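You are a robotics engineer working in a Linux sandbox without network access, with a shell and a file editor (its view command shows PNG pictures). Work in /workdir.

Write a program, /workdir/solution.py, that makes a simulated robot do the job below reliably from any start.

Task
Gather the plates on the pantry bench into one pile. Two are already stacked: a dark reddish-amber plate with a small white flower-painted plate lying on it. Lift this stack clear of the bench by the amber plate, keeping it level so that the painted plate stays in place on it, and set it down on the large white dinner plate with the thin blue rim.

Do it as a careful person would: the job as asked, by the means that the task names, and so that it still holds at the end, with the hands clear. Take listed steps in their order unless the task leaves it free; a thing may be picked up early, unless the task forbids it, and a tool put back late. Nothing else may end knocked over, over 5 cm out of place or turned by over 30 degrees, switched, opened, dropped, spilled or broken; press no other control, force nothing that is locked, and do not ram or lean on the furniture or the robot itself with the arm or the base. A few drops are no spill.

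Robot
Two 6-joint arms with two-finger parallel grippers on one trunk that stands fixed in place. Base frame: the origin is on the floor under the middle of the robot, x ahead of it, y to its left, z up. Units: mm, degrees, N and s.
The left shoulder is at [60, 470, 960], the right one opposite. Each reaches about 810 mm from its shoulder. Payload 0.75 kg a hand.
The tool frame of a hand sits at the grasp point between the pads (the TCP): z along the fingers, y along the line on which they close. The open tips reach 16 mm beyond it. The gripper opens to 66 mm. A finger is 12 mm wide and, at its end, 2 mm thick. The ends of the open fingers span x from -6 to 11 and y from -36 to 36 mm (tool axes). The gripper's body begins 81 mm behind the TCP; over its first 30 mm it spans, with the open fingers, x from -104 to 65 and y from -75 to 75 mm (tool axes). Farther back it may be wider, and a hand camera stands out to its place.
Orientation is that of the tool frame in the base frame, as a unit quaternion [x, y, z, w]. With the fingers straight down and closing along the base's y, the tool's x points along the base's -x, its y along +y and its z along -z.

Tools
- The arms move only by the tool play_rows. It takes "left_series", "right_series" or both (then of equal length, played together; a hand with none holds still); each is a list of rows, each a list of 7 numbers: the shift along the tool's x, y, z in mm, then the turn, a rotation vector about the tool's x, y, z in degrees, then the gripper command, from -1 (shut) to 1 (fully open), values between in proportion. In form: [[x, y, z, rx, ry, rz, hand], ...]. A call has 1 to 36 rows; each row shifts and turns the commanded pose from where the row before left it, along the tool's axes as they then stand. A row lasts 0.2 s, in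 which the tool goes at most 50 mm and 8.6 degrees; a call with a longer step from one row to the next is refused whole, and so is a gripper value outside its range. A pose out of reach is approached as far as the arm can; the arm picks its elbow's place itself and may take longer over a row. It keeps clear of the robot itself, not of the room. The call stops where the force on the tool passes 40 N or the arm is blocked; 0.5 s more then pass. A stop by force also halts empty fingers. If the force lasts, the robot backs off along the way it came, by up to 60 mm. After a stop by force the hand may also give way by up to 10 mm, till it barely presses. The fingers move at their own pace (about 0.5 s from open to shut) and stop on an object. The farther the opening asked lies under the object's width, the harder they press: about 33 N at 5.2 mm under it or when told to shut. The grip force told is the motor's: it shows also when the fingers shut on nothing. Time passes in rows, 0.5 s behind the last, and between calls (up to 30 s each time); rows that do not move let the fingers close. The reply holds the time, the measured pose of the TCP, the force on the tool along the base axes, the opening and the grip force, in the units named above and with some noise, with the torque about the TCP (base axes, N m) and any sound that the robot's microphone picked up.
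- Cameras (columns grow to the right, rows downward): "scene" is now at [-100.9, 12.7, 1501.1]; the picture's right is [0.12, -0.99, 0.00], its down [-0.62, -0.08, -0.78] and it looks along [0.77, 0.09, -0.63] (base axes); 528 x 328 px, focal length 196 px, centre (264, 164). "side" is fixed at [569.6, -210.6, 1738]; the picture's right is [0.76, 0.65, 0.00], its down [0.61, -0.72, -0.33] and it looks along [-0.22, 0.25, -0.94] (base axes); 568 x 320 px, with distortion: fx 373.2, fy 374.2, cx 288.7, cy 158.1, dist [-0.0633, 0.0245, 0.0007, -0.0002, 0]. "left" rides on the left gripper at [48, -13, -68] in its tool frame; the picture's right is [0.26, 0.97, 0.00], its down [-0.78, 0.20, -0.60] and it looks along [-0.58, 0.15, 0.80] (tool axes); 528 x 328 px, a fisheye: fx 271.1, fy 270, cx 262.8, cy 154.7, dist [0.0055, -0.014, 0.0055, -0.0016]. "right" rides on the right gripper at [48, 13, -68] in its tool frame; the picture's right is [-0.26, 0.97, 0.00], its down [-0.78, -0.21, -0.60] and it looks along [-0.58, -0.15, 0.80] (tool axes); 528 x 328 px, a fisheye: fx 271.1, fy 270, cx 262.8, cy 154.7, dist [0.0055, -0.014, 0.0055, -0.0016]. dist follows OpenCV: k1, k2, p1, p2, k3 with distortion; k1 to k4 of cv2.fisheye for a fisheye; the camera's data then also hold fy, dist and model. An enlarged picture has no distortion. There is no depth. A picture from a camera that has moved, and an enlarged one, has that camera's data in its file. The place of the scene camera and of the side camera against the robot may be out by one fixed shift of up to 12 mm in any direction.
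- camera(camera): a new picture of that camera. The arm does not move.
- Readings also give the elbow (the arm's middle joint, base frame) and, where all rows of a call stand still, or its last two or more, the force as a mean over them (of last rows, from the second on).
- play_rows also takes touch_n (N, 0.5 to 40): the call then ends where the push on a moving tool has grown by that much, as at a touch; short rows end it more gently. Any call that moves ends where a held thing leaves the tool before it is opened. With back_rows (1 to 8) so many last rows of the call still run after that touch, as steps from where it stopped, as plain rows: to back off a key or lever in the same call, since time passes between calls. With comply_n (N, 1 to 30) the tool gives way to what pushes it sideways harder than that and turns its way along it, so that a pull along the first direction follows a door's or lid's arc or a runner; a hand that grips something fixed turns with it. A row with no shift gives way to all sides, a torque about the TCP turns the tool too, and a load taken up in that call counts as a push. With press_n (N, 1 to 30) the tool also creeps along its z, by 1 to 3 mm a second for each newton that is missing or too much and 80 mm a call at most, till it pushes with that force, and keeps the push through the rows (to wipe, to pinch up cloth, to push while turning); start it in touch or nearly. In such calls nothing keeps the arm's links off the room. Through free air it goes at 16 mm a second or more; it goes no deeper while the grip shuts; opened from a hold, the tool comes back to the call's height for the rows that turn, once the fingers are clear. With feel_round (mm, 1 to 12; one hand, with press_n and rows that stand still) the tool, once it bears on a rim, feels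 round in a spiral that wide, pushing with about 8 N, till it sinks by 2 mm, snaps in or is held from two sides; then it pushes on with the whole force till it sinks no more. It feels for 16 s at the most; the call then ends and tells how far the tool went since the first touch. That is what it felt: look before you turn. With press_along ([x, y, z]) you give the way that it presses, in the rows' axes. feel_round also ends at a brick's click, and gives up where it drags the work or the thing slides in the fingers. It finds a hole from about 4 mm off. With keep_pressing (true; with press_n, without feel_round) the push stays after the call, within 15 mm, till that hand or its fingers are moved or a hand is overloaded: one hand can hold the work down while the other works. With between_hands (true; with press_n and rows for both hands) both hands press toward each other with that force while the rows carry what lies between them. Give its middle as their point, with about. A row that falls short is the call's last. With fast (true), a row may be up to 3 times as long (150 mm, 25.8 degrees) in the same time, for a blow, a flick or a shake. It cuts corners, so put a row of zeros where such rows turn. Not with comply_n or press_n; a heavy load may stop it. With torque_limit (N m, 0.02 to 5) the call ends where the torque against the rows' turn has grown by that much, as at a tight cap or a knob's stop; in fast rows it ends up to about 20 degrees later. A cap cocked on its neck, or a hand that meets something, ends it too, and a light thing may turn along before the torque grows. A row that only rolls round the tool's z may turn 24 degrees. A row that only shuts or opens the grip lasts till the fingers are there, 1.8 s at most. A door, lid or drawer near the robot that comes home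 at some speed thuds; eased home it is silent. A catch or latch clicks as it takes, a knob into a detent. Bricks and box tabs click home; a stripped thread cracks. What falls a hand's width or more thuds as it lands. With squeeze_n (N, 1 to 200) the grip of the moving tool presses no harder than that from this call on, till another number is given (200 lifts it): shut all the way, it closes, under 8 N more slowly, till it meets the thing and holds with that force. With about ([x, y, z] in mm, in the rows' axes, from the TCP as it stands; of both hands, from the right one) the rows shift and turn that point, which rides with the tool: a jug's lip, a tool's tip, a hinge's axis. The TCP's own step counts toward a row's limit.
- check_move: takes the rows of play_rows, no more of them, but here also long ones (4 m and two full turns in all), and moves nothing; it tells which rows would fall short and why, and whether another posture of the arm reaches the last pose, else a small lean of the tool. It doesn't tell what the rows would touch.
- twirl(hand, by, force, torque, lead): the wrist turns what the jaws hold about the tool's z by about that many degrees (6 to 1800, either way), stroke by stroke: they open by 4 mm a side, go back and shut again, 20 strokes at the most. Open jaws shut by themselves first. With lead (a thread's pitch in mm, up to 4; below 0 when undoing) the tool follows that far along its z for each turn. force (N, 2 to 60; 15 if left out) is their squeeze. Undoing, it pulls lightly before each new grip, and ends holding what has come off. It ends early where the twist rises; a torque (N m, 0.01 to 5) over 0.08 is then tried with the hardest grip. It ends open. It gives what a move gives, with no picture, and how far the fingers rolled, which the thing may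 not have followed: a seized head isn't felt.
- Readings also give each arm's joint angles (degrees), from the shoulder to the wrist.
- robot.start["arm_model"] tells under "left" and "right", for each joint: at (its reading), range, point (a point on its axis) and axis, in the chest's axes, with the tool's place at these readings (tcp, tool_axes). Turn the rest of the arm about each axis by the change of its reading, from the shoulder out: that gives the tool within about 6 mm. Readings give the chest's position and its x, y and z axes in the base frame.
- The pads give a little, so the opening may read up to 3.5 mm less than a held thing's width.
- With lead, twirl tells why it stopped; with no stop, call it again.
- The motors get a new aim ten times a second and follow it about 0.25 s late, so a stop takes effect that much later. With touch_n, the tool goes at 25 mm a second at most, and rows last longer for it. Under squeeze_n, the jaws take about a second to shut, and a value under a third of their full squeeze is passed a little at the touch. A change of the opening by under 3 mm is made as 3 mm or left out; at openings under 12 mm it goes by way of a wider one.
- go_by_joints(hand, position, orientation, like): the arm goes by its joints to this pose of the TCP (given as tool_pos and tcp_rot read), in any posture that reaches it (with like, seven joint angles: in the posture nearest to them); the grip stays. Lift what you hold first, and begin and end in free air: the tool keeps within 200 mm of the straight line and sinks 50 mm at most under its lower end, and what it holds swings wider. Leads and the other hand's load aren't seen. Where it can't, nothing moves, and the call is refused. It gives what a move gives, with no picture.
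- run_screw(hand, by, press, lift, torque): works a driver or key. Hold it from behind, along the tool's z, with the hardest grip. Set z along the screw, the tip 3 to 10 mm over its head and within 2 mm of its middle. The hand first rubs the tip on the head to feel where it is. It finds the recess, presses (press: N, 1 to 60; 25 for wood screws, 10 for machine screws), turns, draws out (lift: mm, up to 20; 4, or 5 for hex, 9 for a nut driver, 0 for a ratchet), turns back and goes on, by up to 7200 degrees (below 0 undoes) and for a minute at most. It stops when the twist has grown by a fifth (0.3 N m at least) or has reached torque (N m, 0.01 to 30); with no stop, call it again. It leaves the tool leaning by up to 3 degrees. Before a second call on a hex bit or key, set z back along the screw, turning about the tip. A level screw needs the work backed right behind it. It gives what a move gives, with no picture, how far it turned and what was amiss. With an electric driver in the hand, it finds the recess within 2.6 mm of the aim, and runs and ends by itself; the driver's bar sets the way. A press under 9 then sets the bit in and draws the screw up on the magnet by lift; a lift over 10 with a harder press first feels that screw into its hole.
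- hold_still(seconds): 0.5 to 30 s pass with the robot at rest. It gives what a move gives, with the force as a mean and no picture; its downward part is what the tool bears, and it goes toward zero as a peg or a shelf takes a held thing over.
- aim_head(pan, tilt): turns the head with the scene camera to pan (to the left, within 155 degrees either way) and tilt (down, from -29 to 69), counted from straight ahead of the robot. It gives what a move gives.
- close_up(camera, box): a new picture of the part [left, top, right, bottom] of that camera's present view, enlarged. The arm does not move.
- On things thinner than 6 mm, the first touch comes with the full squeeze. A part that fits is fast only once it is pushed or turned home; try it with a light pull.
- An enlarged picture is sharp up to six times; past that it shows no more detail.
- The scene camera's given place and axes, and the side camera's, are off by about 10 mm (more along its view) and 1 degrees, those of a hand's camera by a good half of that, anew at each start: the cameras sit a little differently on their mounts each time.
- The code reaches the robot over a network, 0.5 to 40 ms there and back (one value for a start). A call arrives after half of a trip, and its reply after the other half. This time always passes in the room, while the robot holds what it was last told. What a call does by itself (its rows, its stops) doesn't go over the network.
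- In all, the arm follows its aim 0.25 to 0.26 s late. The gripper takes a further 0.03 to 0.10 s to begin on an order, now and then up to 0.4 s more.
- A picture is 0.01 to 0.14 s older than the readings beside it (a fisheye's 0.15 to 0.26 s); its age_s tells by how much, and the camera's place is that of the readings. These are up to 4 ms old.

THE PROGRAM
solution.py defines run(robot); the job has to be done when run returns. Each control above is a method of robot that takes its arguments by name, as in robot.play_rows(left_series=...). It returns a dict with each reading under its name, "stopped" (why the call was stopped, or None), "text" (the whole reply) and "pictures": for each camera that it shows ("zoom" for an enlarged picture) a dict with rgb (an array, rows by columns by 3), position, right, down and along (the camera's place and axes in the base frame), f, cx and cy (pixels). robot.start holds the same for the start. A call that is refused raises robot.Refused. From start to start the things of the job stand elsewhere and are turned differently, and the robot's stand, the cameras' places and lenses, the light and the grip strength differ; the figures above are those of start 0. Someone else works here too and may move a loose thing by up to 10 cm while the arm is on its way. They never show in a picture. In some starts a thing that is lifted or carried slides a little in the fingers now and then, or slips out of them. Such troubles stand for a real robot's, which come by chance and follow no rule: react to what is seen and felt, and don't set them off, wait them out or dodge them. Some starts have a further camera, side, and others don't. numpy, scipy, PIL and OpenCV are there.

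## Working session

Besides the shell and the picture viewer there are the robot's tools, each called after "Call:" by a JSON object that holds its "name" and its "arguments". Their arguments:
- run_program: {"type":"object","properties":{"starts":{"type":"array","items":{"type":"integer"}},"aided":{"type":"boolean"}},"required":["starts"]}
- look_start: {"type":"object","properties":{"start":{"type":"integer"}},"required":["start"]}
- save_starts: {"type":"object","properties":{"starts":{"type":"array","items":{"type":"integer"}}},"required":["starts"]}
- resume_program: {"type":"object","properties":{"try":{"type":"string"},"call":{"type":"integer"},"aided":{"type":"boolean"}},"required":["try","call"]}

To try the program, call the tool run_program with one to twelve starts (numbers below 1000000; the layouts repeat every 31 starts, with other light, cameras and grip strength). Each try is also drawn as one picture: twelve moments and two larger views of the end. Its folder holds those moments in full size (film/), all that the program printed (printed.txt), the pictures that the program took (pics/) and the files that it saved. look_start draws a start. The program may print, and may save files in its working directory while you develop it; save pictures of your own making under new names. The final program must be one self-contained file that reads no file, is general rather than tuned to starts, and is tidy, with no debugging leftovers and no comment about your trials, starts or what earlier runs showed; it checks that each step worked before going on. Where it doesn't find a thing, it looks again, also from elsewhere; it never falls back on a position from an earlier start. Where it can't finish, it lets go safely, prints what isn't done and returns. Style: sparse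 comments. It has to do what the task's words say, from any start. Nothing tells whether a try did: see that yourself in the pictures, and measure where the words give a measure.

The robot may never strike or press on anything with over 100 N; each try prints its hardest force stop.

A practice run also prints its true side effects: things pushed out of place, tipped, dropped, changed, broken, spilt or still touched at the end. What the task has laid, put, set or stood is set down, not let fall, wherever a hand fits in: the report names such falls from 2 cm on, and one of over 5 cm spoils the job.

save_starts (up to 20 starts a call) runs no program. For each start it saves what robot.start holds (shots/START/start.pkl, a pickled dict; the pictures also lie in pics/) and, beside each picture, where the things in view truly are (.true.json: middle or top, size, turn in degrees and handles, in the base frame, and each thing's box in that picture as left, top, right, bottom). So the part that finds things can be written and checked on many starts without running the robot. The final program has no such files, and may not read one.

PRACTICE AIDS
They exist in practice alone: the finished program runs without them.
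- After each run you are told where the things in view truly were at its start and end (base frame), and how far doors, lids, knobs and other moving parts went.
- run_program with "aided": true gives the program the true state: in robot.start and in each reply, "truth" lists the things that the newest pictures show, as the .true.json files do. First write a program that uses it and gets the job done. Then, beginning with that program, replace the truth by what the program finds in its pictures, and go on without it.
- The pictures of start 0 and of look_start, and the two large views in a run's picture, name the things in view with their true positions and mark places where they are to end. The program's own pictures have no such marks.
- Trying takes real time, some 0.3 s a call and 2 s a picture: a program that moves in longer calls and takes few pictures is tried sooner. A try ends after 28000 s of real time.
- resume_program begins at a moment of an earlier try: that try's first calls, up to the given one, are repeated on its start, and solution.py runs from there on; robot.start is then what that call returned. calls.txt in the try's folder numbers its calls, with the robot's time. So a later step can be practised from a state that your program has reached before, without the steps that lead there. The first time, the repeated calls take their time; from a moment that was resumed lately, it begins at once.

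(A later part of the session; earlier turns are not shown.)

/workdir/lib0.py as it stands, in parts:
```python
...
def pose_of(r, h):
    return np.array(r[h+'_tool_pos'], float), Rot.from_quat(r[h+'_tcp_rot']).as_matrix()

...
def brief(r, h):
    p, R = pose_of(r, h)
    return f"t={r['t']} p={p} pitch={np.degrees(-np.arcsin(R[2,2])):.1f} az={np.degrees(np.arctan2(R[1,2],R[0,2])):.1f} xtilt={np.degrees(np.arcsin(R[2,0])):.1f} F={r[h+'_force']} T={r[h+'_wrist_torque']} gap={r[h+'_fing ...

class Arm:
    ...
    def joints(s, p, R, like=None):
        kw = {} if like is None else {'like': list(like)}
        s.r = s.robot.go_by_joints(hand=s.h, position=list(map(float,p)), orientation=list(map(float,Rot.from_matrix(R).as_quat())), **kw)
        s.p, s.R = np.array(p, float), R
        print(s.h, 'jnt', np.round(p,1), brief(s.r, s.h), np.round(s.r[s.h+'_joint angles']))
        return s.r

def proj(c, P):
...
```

View /workdir/v/t.png

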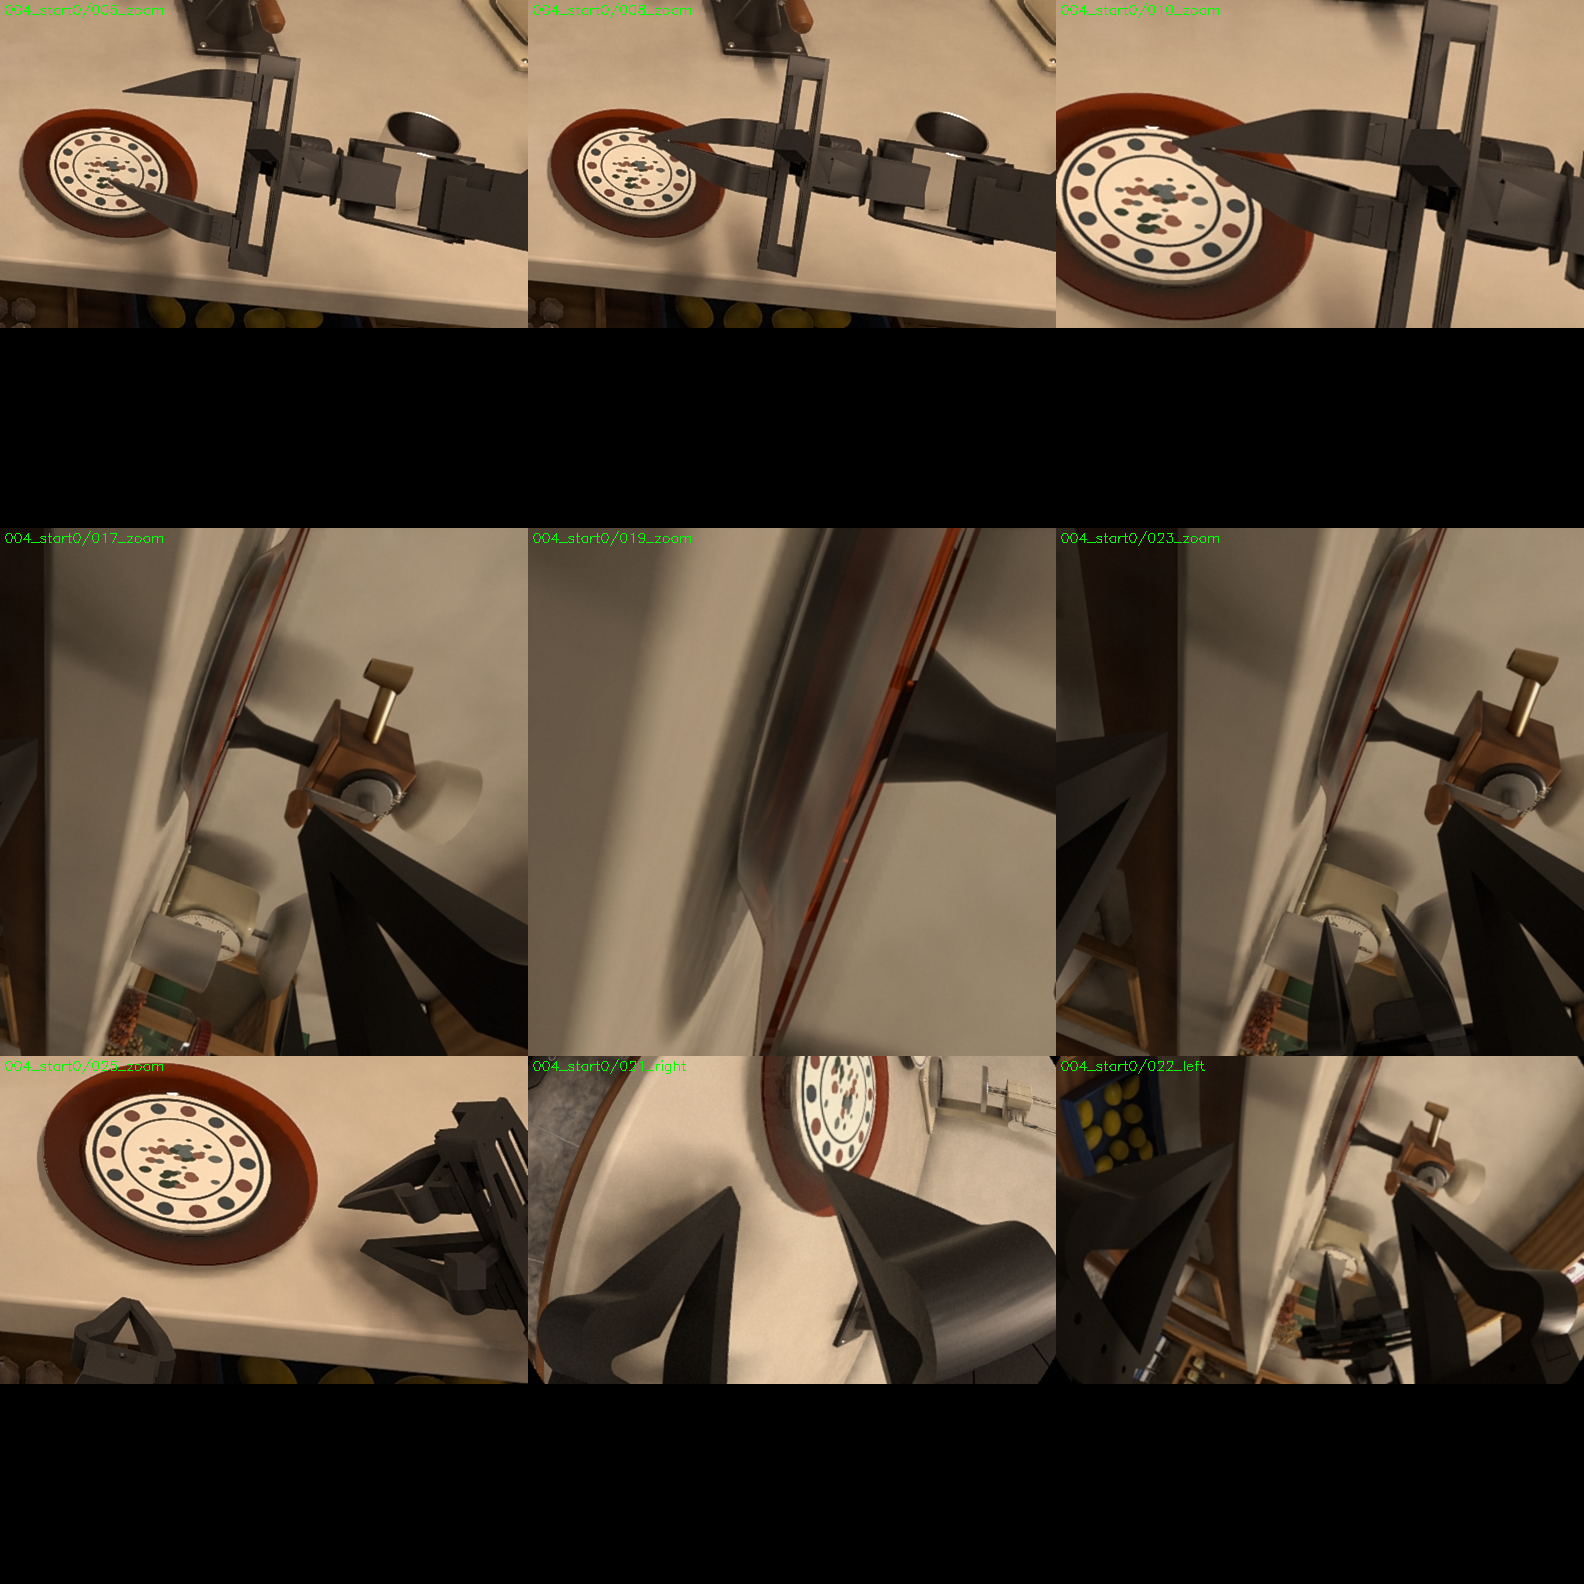

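```bash
cd /workdir; cat > rect.py <<'E'
import json,cv2,numpy as np,sys
exec(open('lib0.py').read())
def load(f):
    c=json.load(open(f[:-4]+'.json')); c['rgb']=cv2.imread(f)[:,:,::-1]; c['position']=np.array(c['position']); return c
def rect(c,O,ex,ey,xr,yr,s=5,grid=10,gain=1.):
    xs=np.arange(xr[0],xr[1],1/s); ys=np.arange(yr[1],yr[0],-1/s)
    X,Y=np.meshgrid(xs,ys)
    P=np.array(O)+X[...,None]*ex+Y[...,None]*ey
    uv=proj(c,P.reshape(-1,3)).reshape(*X.shape,2).astype(np.float32)
    im=cv2.remap(np.ascontiguousarray(c['rgb'][:,:,::-1]),uv[...,0],uv[...,1],cv2.INTER_CUBIC)
    im=(255*(im/255.)**(1/gain)).astype(np.uint8)
    o=im.copy()
    if grid:
        for x in range(int(np.ceil(xr[0]/grid))*grid,int(xr[1]),grid):
            cv2.line(o,(int((x-xr[0])*s),0),(int((x-xr[0])*s),o.shape[0]),(0,255,0),1); 
            if x%(2*grid)==0: cv2.putText(im,str(x),(int((x-xr[0])*s)+2,12),0,0.4,(0,255,255),1)
        for y in range(int(np.ceil(yr[0]/grid))*grid,int(yr[1]),grid):
            cv2.line(o,(0,int((yr[1]-y)*s)),(o.shape[1],int((yr[1]-y)*s)),(0,255,0),1); cv2.putText(im,str(y),(2,int((yr[1]-y)*s)-2),0,0.4,(0,255,255),1)
        im=cv2.addWeighted(im,0.8,o,0.2,0)
    return im
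E
python3 - <<'E'
exec(open('rect.py').read())
c=load('runs/004_start0/pics/017_zoom.png');c2=load('runs/004_start0/pics/019_zoom.png')
print(c['position'])
O=np.array([450,-114,880.]); d=O-c['position']; d[2]=0; d/=np.linalg.norm(d); ex=np.array([d[1],-d[0],0])
a=rect(c,O,ex,np.array([0,0,1.]),(-130,130),(-25,45),5,gain=1.5)
b=rect(c2,O,ex,np.array([0,0,1.]),(10,140),(-15,35),10,grid=5,gain=1.5)
c3=load('runs/004_start0/pics/008_zoom.png')
P=np.array([281.9,-96.9,1117.7]); x=c3['position']-np.array([280,-100,1130.]); x/=np.linalg.norm(x)
z=np.array([0.2,1,0.]); z-=x*(x@z); z/=np.linalg.norm(z)
e=rect(c3,P,-z,-np.cross(z,x),(-40,220),(-100,80),5,gain=1.8)
cv2.imwrite('v/t.png',np.vstack([a,b,e[100:]]))
E
```

```text
[214.3 -25.  907.5]
```

View /workdir/v/t.png

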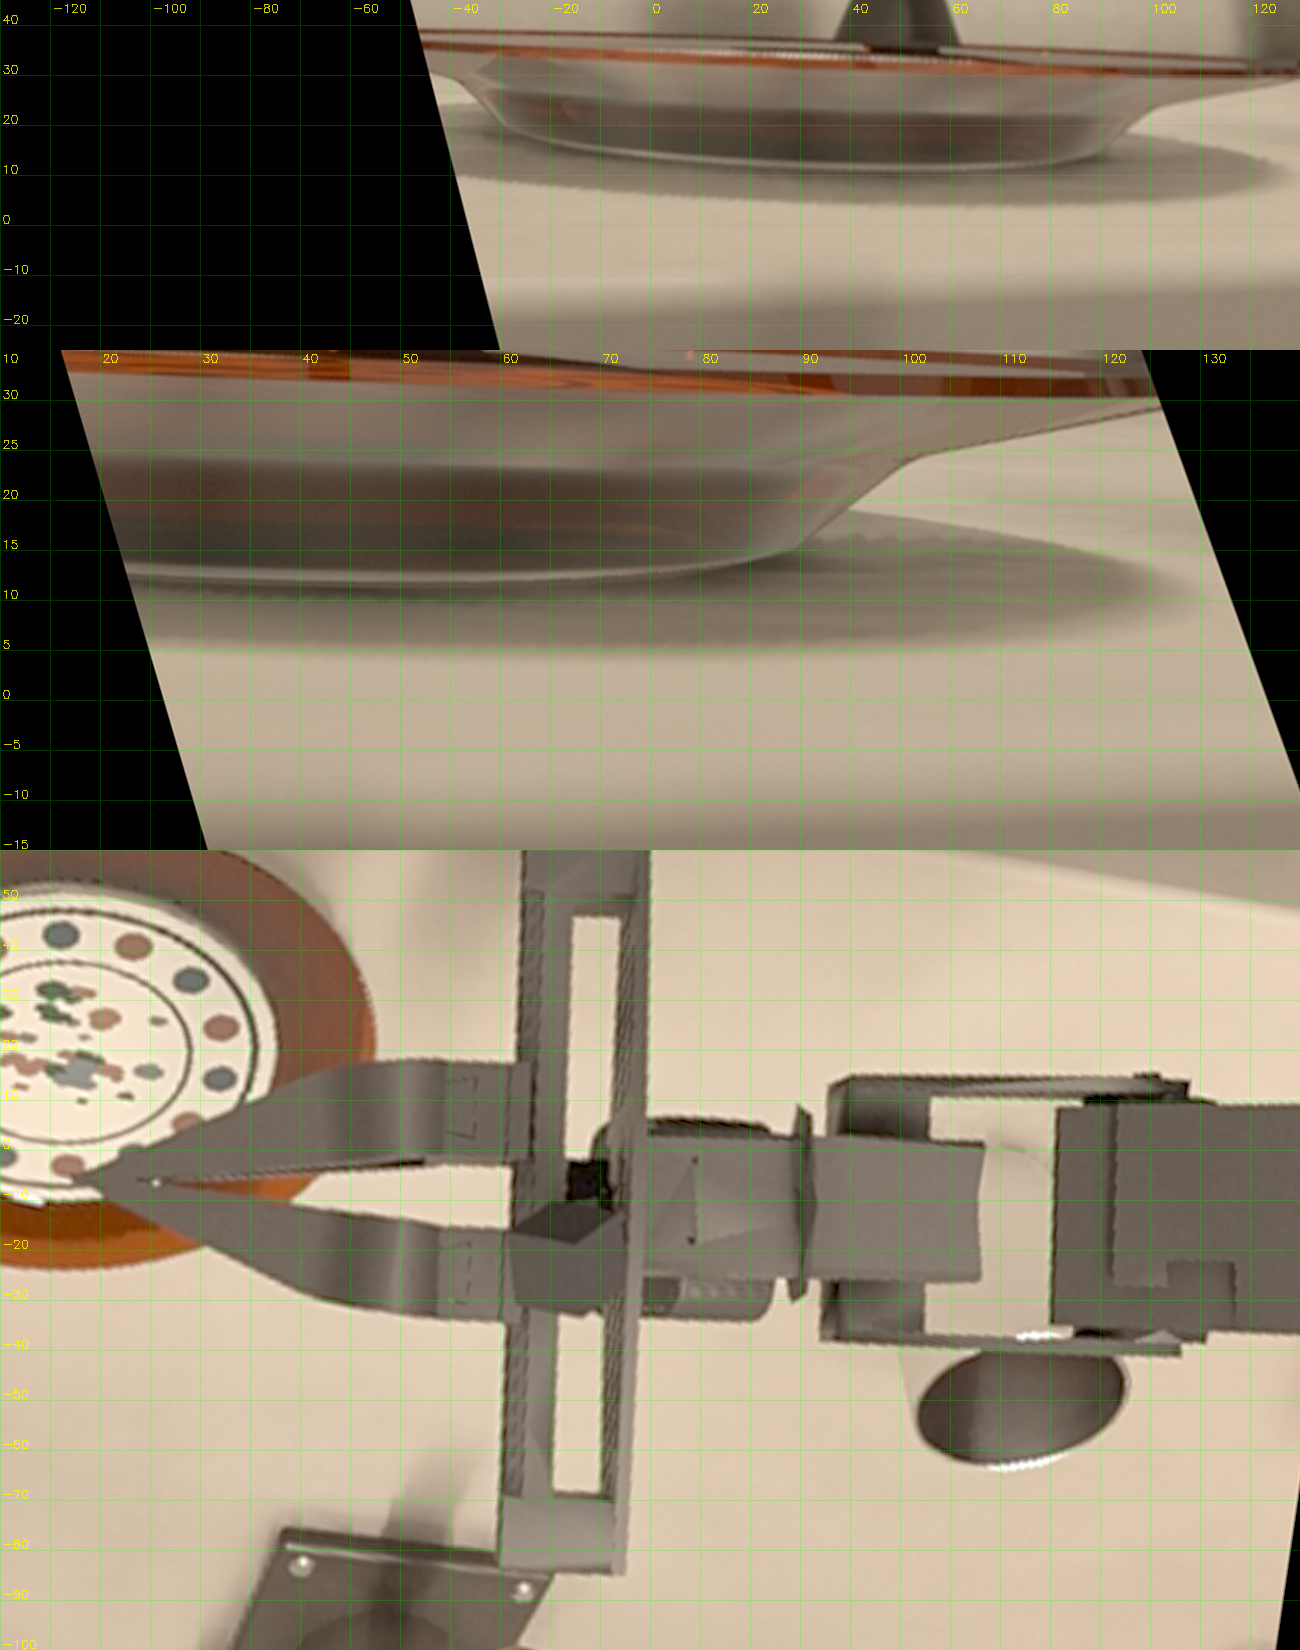

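```bash
cd /workdir; python3 - <<'E'
exec(open('rect.py').read())
import pickle
ims=[]
for s,h in ((0,'right'),(0,'left')):
    d=pickle.load(open(f'shots/{s}/start.pkl','rb')); c=d['pictures'][h]
    im=np.ascontiguousarray(c['rgb'][:,:,::-1]); im=(255*(im/255.)**0.55).astype(np.uint8)
    im=cv2.resize(im,None,fx=2.5,fy=2.5,interpolation=cv2.INTER_CUBIC)
    p,R=pose_of(d,h)
    print(h, R.T@(np.array(c['position'])-p), R.T@np.array(c['along']))
    for y in (-33,33):
        for x in (-5,0,5):
            for z in (16,0):
                u=proj(c,p+R@np.array([x,y,z]))[0]*2.5+0.75
                cv2.circle(im,tuple(int(a) for a in u),2,(0,255,0),-1)
    ims.append(im[150:])
cv2.imwrite('v/t.png',np.vstack(ims))
E
```

```text
right [ 46.94671262  14.142736   -68.82767752] [-0.57650296 -0.15242394  0.80274029]
left [ 47.4468913  -12.2531087  -68.22282487] [-0.57543793  0.15426207  0.8030821 ]
```

View /workdir/v/t.png

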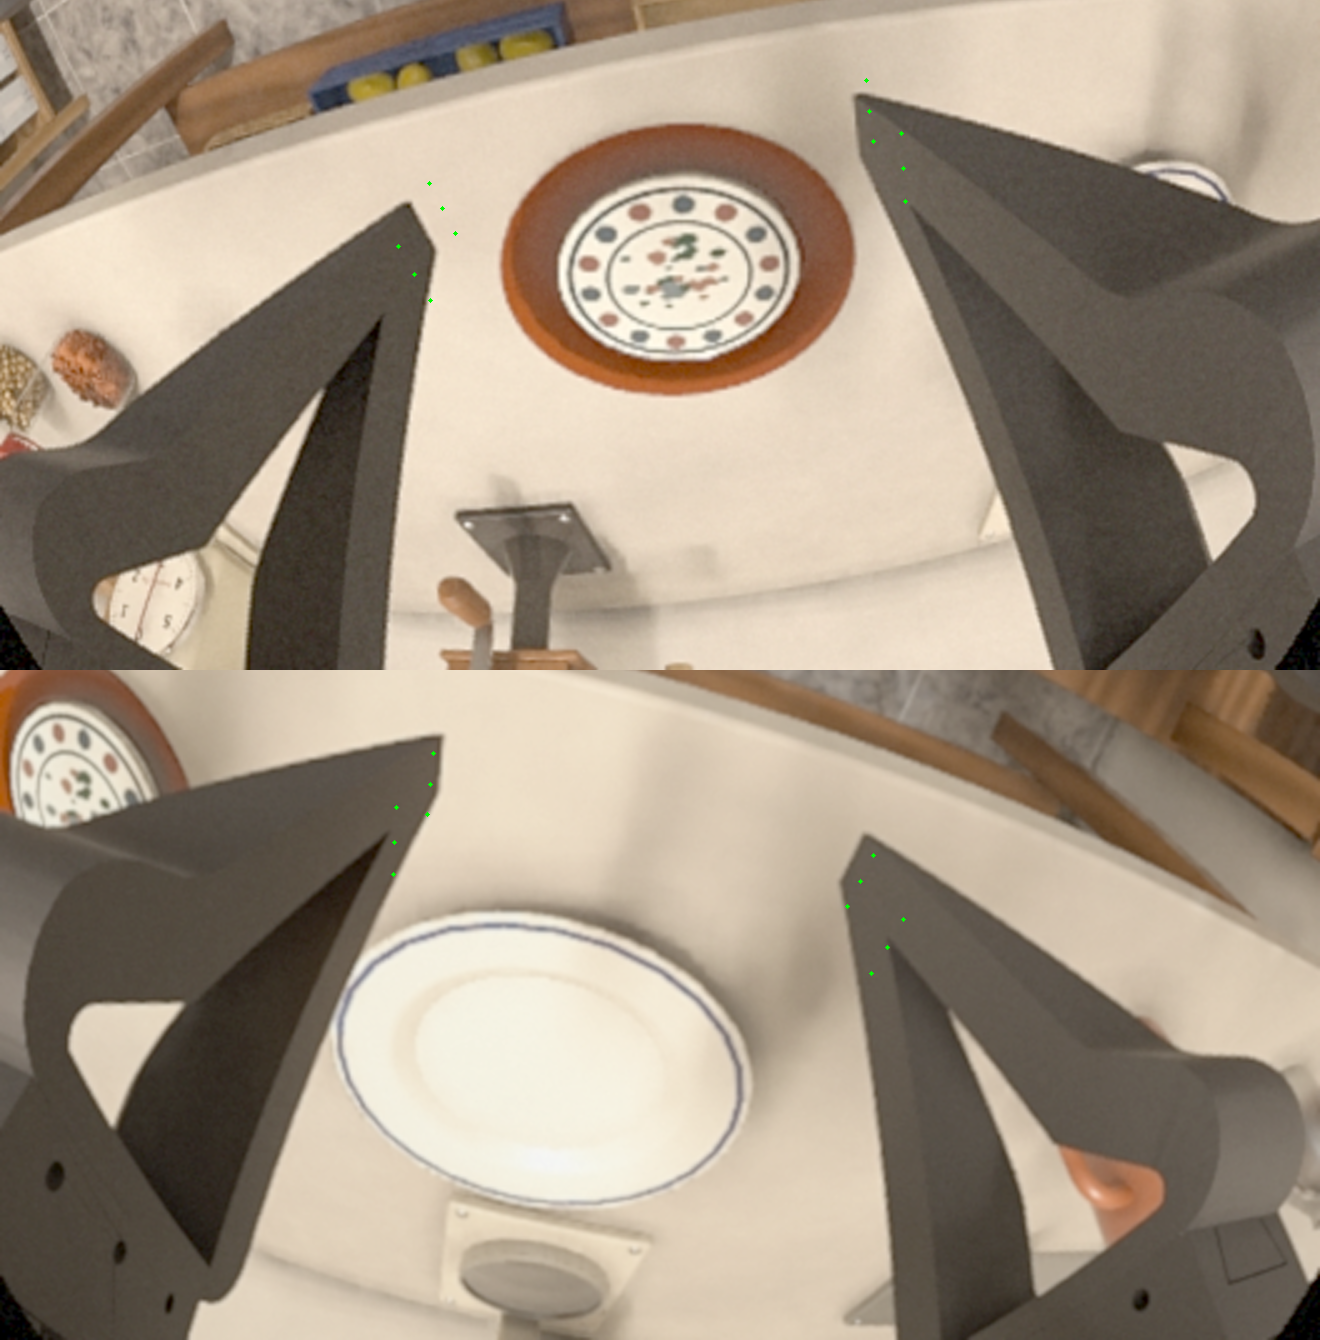

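```bash
cd /workdir; cat > fingerfit.py <<'E'
exec(open('rect.py').read())
import pickle
from scipy.optimize import least_squares
from scipy.ndimage import map_coordinates, gaussian_filter
def rays(c,uv):
    uv=np.atleast_2d(uv); x=(uv[:,0]-c['cx'])/c['f']; y=(uv[:,1]-c['cy'])/c.get('fy',c['f'])
    td=np.hypot(x,y); th=td.copy(); k=c['dist']
    for _ in range(6): th=td/(1+k[0]*th**2+k[1]*th**4+k[2]*th**6+k[3]*th**8)
    d=np.column_stack([np.sin(th)*x/td,np.sin(th)*y/td,np.cos(th)])
    return d@np.array([c['right'],c['down'],c['along']])
def toolcam(d,h,c=None):
    c=dict(c or d['pictures'][h]); p,R=pose_of(d,h)
    c['position']=R.T@(np.array(c['position'])-p)
    for k in ('right','down','along'): c[k]=R.T@np.array(c[k])
    return c
data=[(toolcam(d,h),d[h+'_finger_gap'],h) for s in range(40) for d in [pickle.load(open(f'shots/{s}/start.pkl','rb'))] for h in ('right','left')]
for h in ('right','left'):
    P=np.array([c['position'] for c,g,hh in data if hh==h]); print(h,P.mean(0),P.std(0), np.array([c['along'] for c,g,hh in data if hh==h]).std(0))
def verts(m):
    return np.array([[m[0],m[1],m[2]],[m[3],m[4],m[5]],[m[6],m[7],m[8]],[m[9],m[10],-25],[m[11],m[12],-25]]) # A(outer), A(inner), B, C, D
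def segs(m,gap,sg):
    V=verts(m); V=V*[1,sg,1]+[0,sg*gap/2,0]
    return [(V[1],V[2],np.linspace(.25,.75,4)),(V[2],V[3],np.linspace(.06,1,14)),(V[0],V[4],np.linspace(.06,.9,14))]
def edgepts(m,gap):
    P=[];T=[];S=[]
    for sg in (-1,1):
        for j,(a,b,t) in enumerate(segs(m,gap,sg)):
            P.append(a+t[:,None]*(b-a)); T.append(np.tile((b-a)/np.linalg.norm(b-a),(len(t),1))); S+= [sg*(1 if j<2 else -1)]*len(t)
    return np.vstack(P),np.vstack(T),np.array(S)
def pn(c,P,T,S):
    uv=proj(c,P); t=proj(c,P+0.1*T)-uv; t/=np.linalg.norm(t,axis=1)[:,None]
    return uv,np.column_stack([-t[:,1],t[:,0]])*S[:,None]
def samp(im,uv): return map_coordinates(im,[uv[...,1],uv[...,0]],order=1,mode='nearest')
c=data[0][0]
obs={-1:[(164,141.2),(174,160),(154,324),(44,230)],1:[(342.8,97.6),(344,122),(420,324),(496,143)]}
def res0(x):
    m=x[:13]; cc=dict(c); cc['position']=c['position']+x[13:]; r=[]
    for sg,o in obs.items():
        V=verts(m)*[1,sg,1]+[0,sg*33,0]; d=rays(cc,np.array(o,float))
        r+=list((proj(cc,V[[0,1,2]])-np.array(o)[[0,0,1]]).ravel())
        for k,(a,b) in ((2,(2,3)),(3,(0,4))):
            n=np.cross(V[a]-cc['position'],V[b]-cc['position']); r.append(270*d[k]@n/np.linalg.norm(n))
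    return np.r_[r,(m-m0)*0.05,(m[[1,4,7]]-m0[[1,4,7]])*2,x[13:]*0.1]
m0=np.array([5,1,16,5,0,16,-5,0,16,-22,3,22,15.])
x=least_squares(res0,np.r_[m0,0,0,0]).x; m=x[:13]; print(np.round(x,1))
G=np.stack(np.meshgrid(*[np.arange(-10,10.1,1.25)]*3,indexing='ij'),-1).reshape(-1,3)
D=[];ims=[]
for c,gap,h in data:
    g=c['rgb'].astype(float).mean(2); ims.append(g); lg=gaussian_filter(np.log(g+20),1.2)
    P,T,S=edgepts(m,gap); uv,n=pn(c,P,T,S)
    U=proj(c,(P[None]-G[:,None]).reshape(-1,3)).reshape(len(G),-1,2)
    sc=np.clip(samp(lg,U+1.5*n)-samp(lg,U-1.5*n),-.3,.6).mean(1)
    D.append(np.r_[G[sc.argmax()],0,0,0])
D=np.array(D)
def camd(c,d):
    cc=dict(c); cc['position']=c['position']+d[:3]; R=Rot.from_rotvec(np.radians(d[3:])).as_matrix()
    for k in ('right','down','along'): cc[k]=R@c[k]
    return cc
for it in range(4):
    E=[]
    for (c,gap,h),d,g in zip(data,D,ims):
        uv,n=pn(camd(c,d),*edgepts(m,gap)); t=np.arange(-5,5.01,.25)
        pr=samp(g,uv[:,None]+t[None,:,None]*n[:,None]); dp=gaussian_filter(pr,(0,3),order=(0,1))
        k=dp.argmax(1); ok=(dp.max(1)>4)&(k>2)&(k<len(t)-3)
        E.append((uv+t[k][:,None]*n,n,ok))
    def res(x):
        r=[]
        for i,(c,gap,h) in enumerate(data):
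            d=x[13+6*i:19+6*i]; e,n,ok=E[i]
            r.append(np.r_[((proj(camd(c,d),edgepts(x[:13],gap)[0])-e)*n).sum(1)*ok/0.3,d[:3]/3.5,d[3:]/0.4])
        return np.concatenate(r+[(x[:13]-m0)*0.05])
    from scipy.sparse import lil_matrix
    J=lil_matrix((70*80+13,13+480)); J[:,:13]=1
    for i in range(80): J[70*i:70*i+70,13+6*i:19+6*i]=1
    o=least_squares(res,np.r_[m,D.ravel()],jac_sparsity=J,loss='soft_l1',max_nfev=25,x_scale='jac'); m=o.x[:13]; D=o.x[13:].reshape(-1,6)
    print(np.round(verts(m),2).tolist(),np.median(abs(o.fun))*.3,np.mean([e[2].mean() for e in E])); print(np.round(D.mean(0),2),np.round(D.std(0),2),np.round(abs(D).max(0),1))
print(np.round(D[:8],1)); print(np.round(np.median(o.fun[:-13].reshape(80,70)[::2,:64],0)*.3,1))
E
time python3 fingerfit.py
```

```text
right [ 47.66313473  12.38173771 -68.40087877] [1.18571843 1.22724412 0.47632548] [0.00104236 0.00109502 0.00077299]
left [ 47.576015   -12.66651575 -67.96097451] [0.22231439 0.33437849 0.15775249] [0.00107226 0.0010642  0.00077972]
[  5.    0.8  15.2   5.6   0.3  14.   -3.5  -0.1  13.4 -18.6   4.   11.8
  21.9   1.2   2.6   1.2]
[[8.9, -0.08, 15.58], [7.89, -1.18, 14.91], [-0.37, -1.32, 14.66], [-14.49, 2.53, -25.0], [17.26, 16.8, -25.0]] 0.0794003530075177 0.820703125
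[-0.21  0.49  1.23 -0.09  0.    0.06] [4.55 3.52 5.68 0.32 0.41 0.4 ] [ 9.9 10.6 16.6  1.1  1.8  0.9]
[[13.65, 2.19, -0.4], [1.04, -3.14, 9.65], [2.57, -3.27, 9.6], [-9.81, 0.15, -25.0], [18.51, 12.75, -25.0]] 0.0619353564244014 0.826953125
[-0.21  0.39  0.99 -0.13  0.01  0.02] [4.34 3.31 5.45 0.4  0.32 0.49] [ 9.3  9.9 15.7  1.8  0.8  2.7]
[[13.62, 1.73, -0.23], [0.32, -4.82, 8.52], [3.55, -3.55, 11.76], [-9.44, -0.02, -25.0], [18.7, 12.07, -25.0]] 0.05144581461403719 0.7287109375
[-0.17  0.47  0.71 -0.11  0.    0.06] [4.23 3.49 5.54 0.33 0.34 0.41] [ 9.2  9.8 15.3  1.   1.   1.2]
[[14.7, -1.38, -0.67], [51.92, 14.79, 51.42], [7.24, -5.55, 10.04], [-5.35, -2.12, -25.0], [19.69, 8.83, -25.0]] 0.04265787902672091 0.733203125
[-0.15  0.5   0.54 -0.07 -0.01  0.08] [4.03 3.56 5.25 0.32 0.33 0.42] [ 8.9 10.2 14.3  0.7  1.   1.2]
[[ 2.9 -0.   3.7 -0.3 -0.1  0. ]
 [ 2.2  2.  -4.  -0.1 -0.   0.2]
 [-1.2 -1.4 -0.2  0.2 -0.3  0.9]
 [ 5.7  2.3  2.8  0.6  0.2  0.4]
 [ 3.8  6.8 -0.7 -0.6  0.2  0.2]
 [ 1.8  1.3 -7.3 -0.6 -0.   0.2]
 [-2.9 -1.9 12.2 -0.4 -0.3  0.6]
 [-1.4 -1.6 -4.1  0.1 -0.8 -0.6]]
[ 0.   0.   0.   0.   0.4 -0.  -0.  -0.  -0.   0.  -0.   0.   0.   0.
  0.   0.   0.   0.   0.   0.   0.   0.   0.   0.   0.   0.   0.   0.
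  0.   0.   0.   0.   0.   0.   0.   0.   0.2 -0.   0.  -0.  -0.   0.
  0.   0.   0.   0.   0.   0.   0.   0.   0.   0.   0.   0.   0.   0.
  0.   0.   0.   0.  -0.   0.   0.   0. ]
real	0m28.966s
user	0m32.120s
sys	0m0.356s
```

```bash
cd /workdir; python3 - <<'E'
s=open('fingerfit.py').read()
s=s.replace("np.array([[m[0],m[1],m[2]],[m[3],m[4],m[5]],[m[6],m[7],m[8]],[m[9],m[10],-25],[m[11],m[12],-25]])","np.array([[m[0],m[1],16],[m[0],0,16],[m[6],0,16],[m[9],m[10],-25],[m[11],m[12],-25]])")
s=s.replace("np.arange(-10,10.1,1.25)]*3","np.arange(-14,14.1,1.25)]*3")
s=s.replace("(x[:13]-m0)*0.05])\n    from","(x[:13]-m0)*0.3])\n    from").replace("max_nfev=25,x_scale='jac'","max_nfev=60,x_scale='jac',tr_options=dict(atol=1e-10,btol=1e-10)").replace("range(4):\n    E","range(3):\n    E")
s+='''
print(np.round(np.mean([e[2] for e in E],0),1))
T=[]
for i in (0,1,6,7,14,15,30,39,40):
    c,gap,h=data[i]; im=cv2.resize(np.ascontiguousarray(c['rgb'][:,:,::-1]),None,fx=1,fy=1)
    for u,ok in zip(proj(camd(c,D[i]),edgepts(m,gap)[0]),E[i][2]): cv2.circle(im,tuple(int(round(a)) for a in u),1,(0,255,0) if ok else (0,0,255),-1)
    T.append(im)
cv2.imwrite('v/t.png',np.vstack([np.hstack(T[i:i+3]) for i in (0,3,6)]))
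'''
open('fingerfit.py','w').write(s)
E
time python3 fingerfit.py | tail -n +3
```

```text
[  5.7   0.4  16.    5.   -0.   16.   -3.7  -0.   16.  -19.2   4.1  12.4
  22.5   1.2   2.5   3.4]
[[7.77, 2.21, 16.0], [7.77, 0.0, 16.0], [-1.97, 0.0, 16.0], [-16.48, 3.95, -25.0], [16.24, 19.25, -25.0]] 0.08332219171274231 0.8416015625
[ 0.14  0.37 -0.69 -0.09 -0.01  0.03] [5.04 3.49 6.19 0.34 0.37 0.36] [11.8 11.3 15.4  1.2  0.9  0.8]
[[7.82, 2.06, 16.0], [7.82, 0.0, 16.0], [-1.97, 0.0, 16.0], [-16.48, 3.94, -25.0], [16.16, 19.43, -25.0]] 0.05212405270056369 0.8439453125
[ 0.13  0.37 -0.7  -0.1  -0.02  0.03] [5.03 3.5  6.22 0.34 0.36 0.37] [12.  12.1 15.4  1.1  0.9  0.9]
[[7.77, 2.12, 16.0], [7.77, 0.0, 16.0], [-2.0, 0.0, 16.0], [-16.54, 3.97, -25.0], [16.14, 19.43, -25.0]] 0.027454474775491254 0.84453125
[ 0.13  0.38 -0.75 -0.1  -0.03  0.03] [5.03 3.53 6.22 0.35 0.38 0.38] [12.  12.2 15.3  1.2  1.4  1. ]
[[  3.7   2.3   2.6  -0.4  -0.1  -0.1]
 [  3.    0.3  -6.2  -0.   -0.1   0.2]
 [ -0.8   0.3  -2.    0.   -0.3   0.8]
 [  7.4   1.3   0.8   1.2   0.3   0.7]
 [  5.    9.6  -2.7  -0.7   0.1   0.1]
 [  2.5  -0.6 -10.1  -0.5  -0.    0.3]
 [ -2.6  -0.2  12.7  -0.5  -0.4   0.5]
 [ -1.   -3.7  -6.5   0.3  -0.9  -0.4]]
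[ 0.  0.  0.  0.  0.  0.  0.  0.  0.  0.  0.  0.  0.  0.  0.  0. -0. -0.
  0.  0.  0.  0.  0.  0.  0.  0.  0.  0.  0.  0.  0.  0.  0.  0.  0.  0.
  0.  0.  0.  0.  0.  0.  0.  0.  0. -0. -0.  0.  0.  0.  0.  0.  0.  0.
  0.  0.  0.  0.  0.  0.  0.  0.  0. -0.]
[0.9 0.9 0.9 0.9 0.9 0.9 0.9 0.8 0.9 0.9 0.9 0.9 0.9 0.9 1.  1.  1.  1.
 0.9 0.8 0.8 0.9 0.9 0.9 0.9 0.8 0.8 0.9 0.8 0.7 0.8 0.9 0.8 0.8 0.8 0.8
 0.8 0.8 0.8 0.8 0.8 0.8 0.8 0.9 0.9 0.9 0.9 1.  1.  1.  0.7 0.7 0.7 0.7
 0.8 0.8 0.8 0.7 0.7 0.7 0.8 0.8 0.8 0.8]
real	0m29.941s
user	0m37.914s
sys	0m0.325s
```

View /workdir/v/t.png

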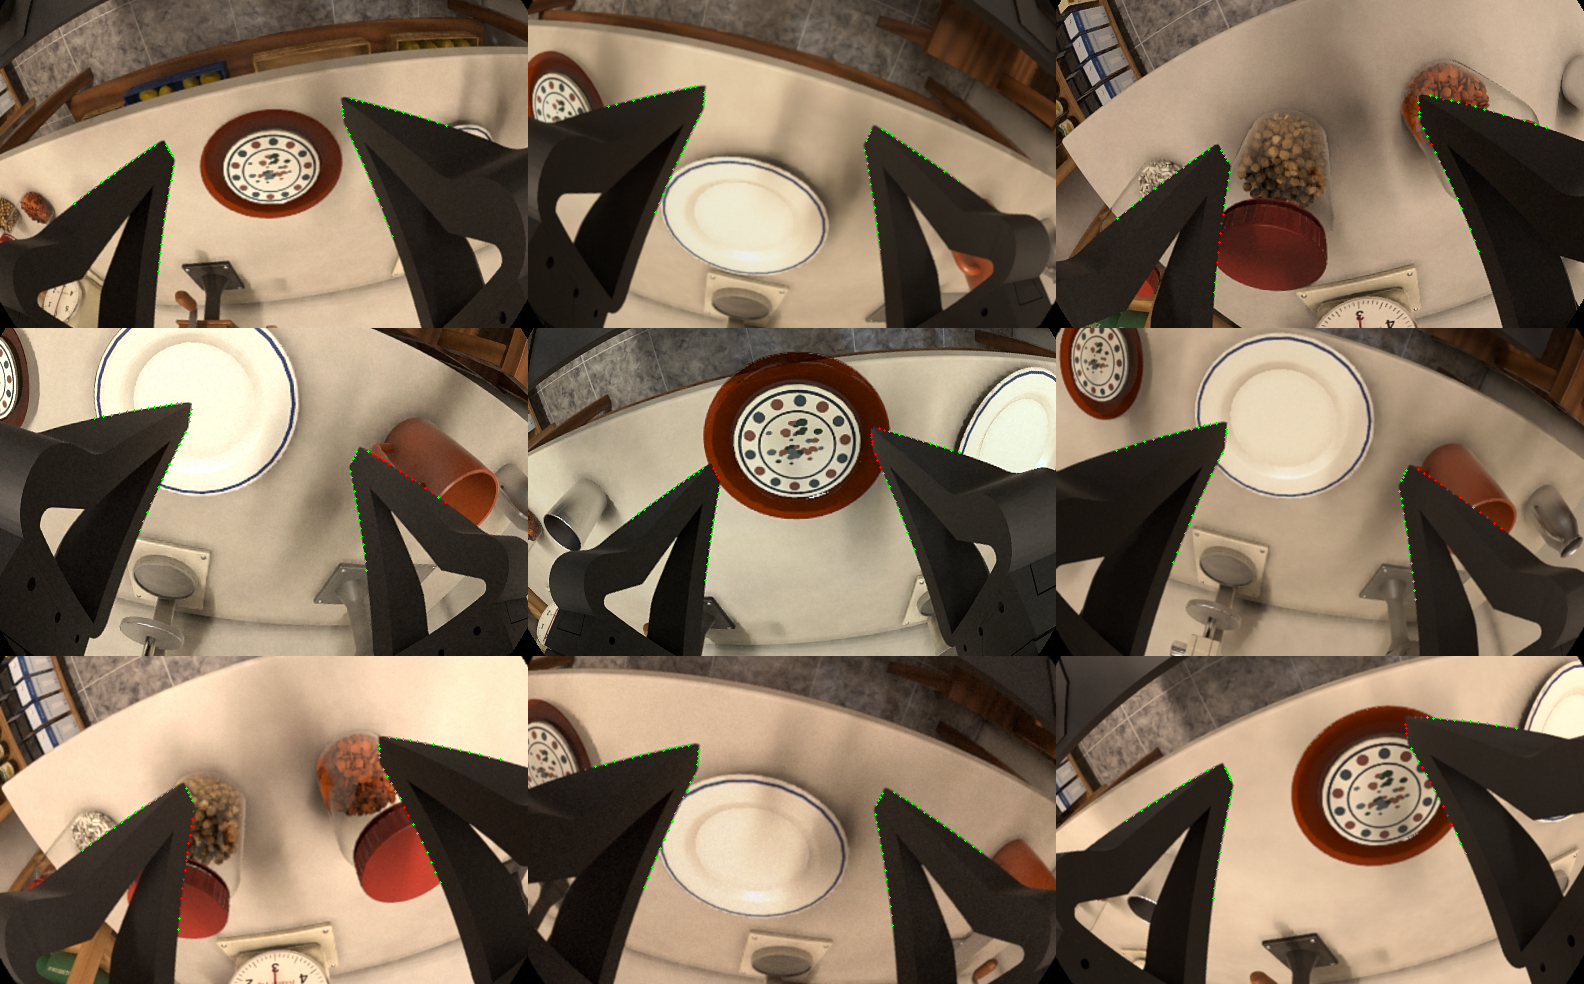

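```bash
cd /workdir; cat > per.py <<'E'
import numpy as np, cv2
from scipy.ndimage import gaussian_filter, gaussian_filter1d, map_coordinates
from scipy.optimize import least_squares
from scipy.spatial.transform import Rotation as Rot

UP = np.array([0., 0., 1.])


def unit(v):
    return v / np.linalg.norm(v, axis=-1, keepdims=True)


def turn(rotvec_deg):
    return Rot.from_rotvec(np.radians(rotvec_deg)).as_matrix()


class View:
    """A picture with its camera; axes holds right, down and along as rows."""

    def __init__(self, pic, position=None, axes=None):
        self.pic = pic
        self.rgb = np.asarray(pic['rgb'], np.float32)
        self.position = np.array(pic['position'], float) if position is None else position
        self.axes = np.array([pic['right'], pic['down'], pic['along']], float) if axes is None else axes
        self.height, self.width = self.rgb.shape[:2]

    def project(self, points):
        q = (points - self.position) @ self.axes.T
        pic = self.pic
        if pic.get('model') == 'fisheye':
            r = np.hypot(q[..., 0], q[..., 1]) + 1e-9
            angle = np.arctan2(r, q[..., 2])
            scale = angle * np.polyval([*pic['dist'][::-1], 1], np.minimum(angle, 1.3) ** 2) / r
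        else:
            scale = 1 / np.maximum(q[..., 2], 1.)
        return q[..., :2] * scale[..., None] * [pic['f'], pic.get('fy', pic['f'])] + [pic['cx'], pic['cy']]

    def inside(self, uv, margin=3):
        return ((uv > margin) & (uv < [self.width - 1 - margin, self.height - 1 - margin])).all(-1)


def sample(image, uv):
    return map_coordinates(image, [uv[..., 1], uv[..., 0]], order=1, mode='nearest')
E
python3 - <<'E'
exec(open('rect.py').read()); exec(open('per.py').read())
import pickle
# top-down averaged radial profiles from the side cameras
out=[]
for f in ['runs/004_start0/pics/025_zoom.png','runs/003_start0/pics/016_zoom.png']:
    c=load(f)
    out.append(rect(c,[450,-114,895],np.array([0,-1.,0]),np.array([1.,0,0]),(-130,130),(-130,130),3))
cv2.imwrite('v/t.png',np.hstack(out))
E
```

```text
(no output)
```

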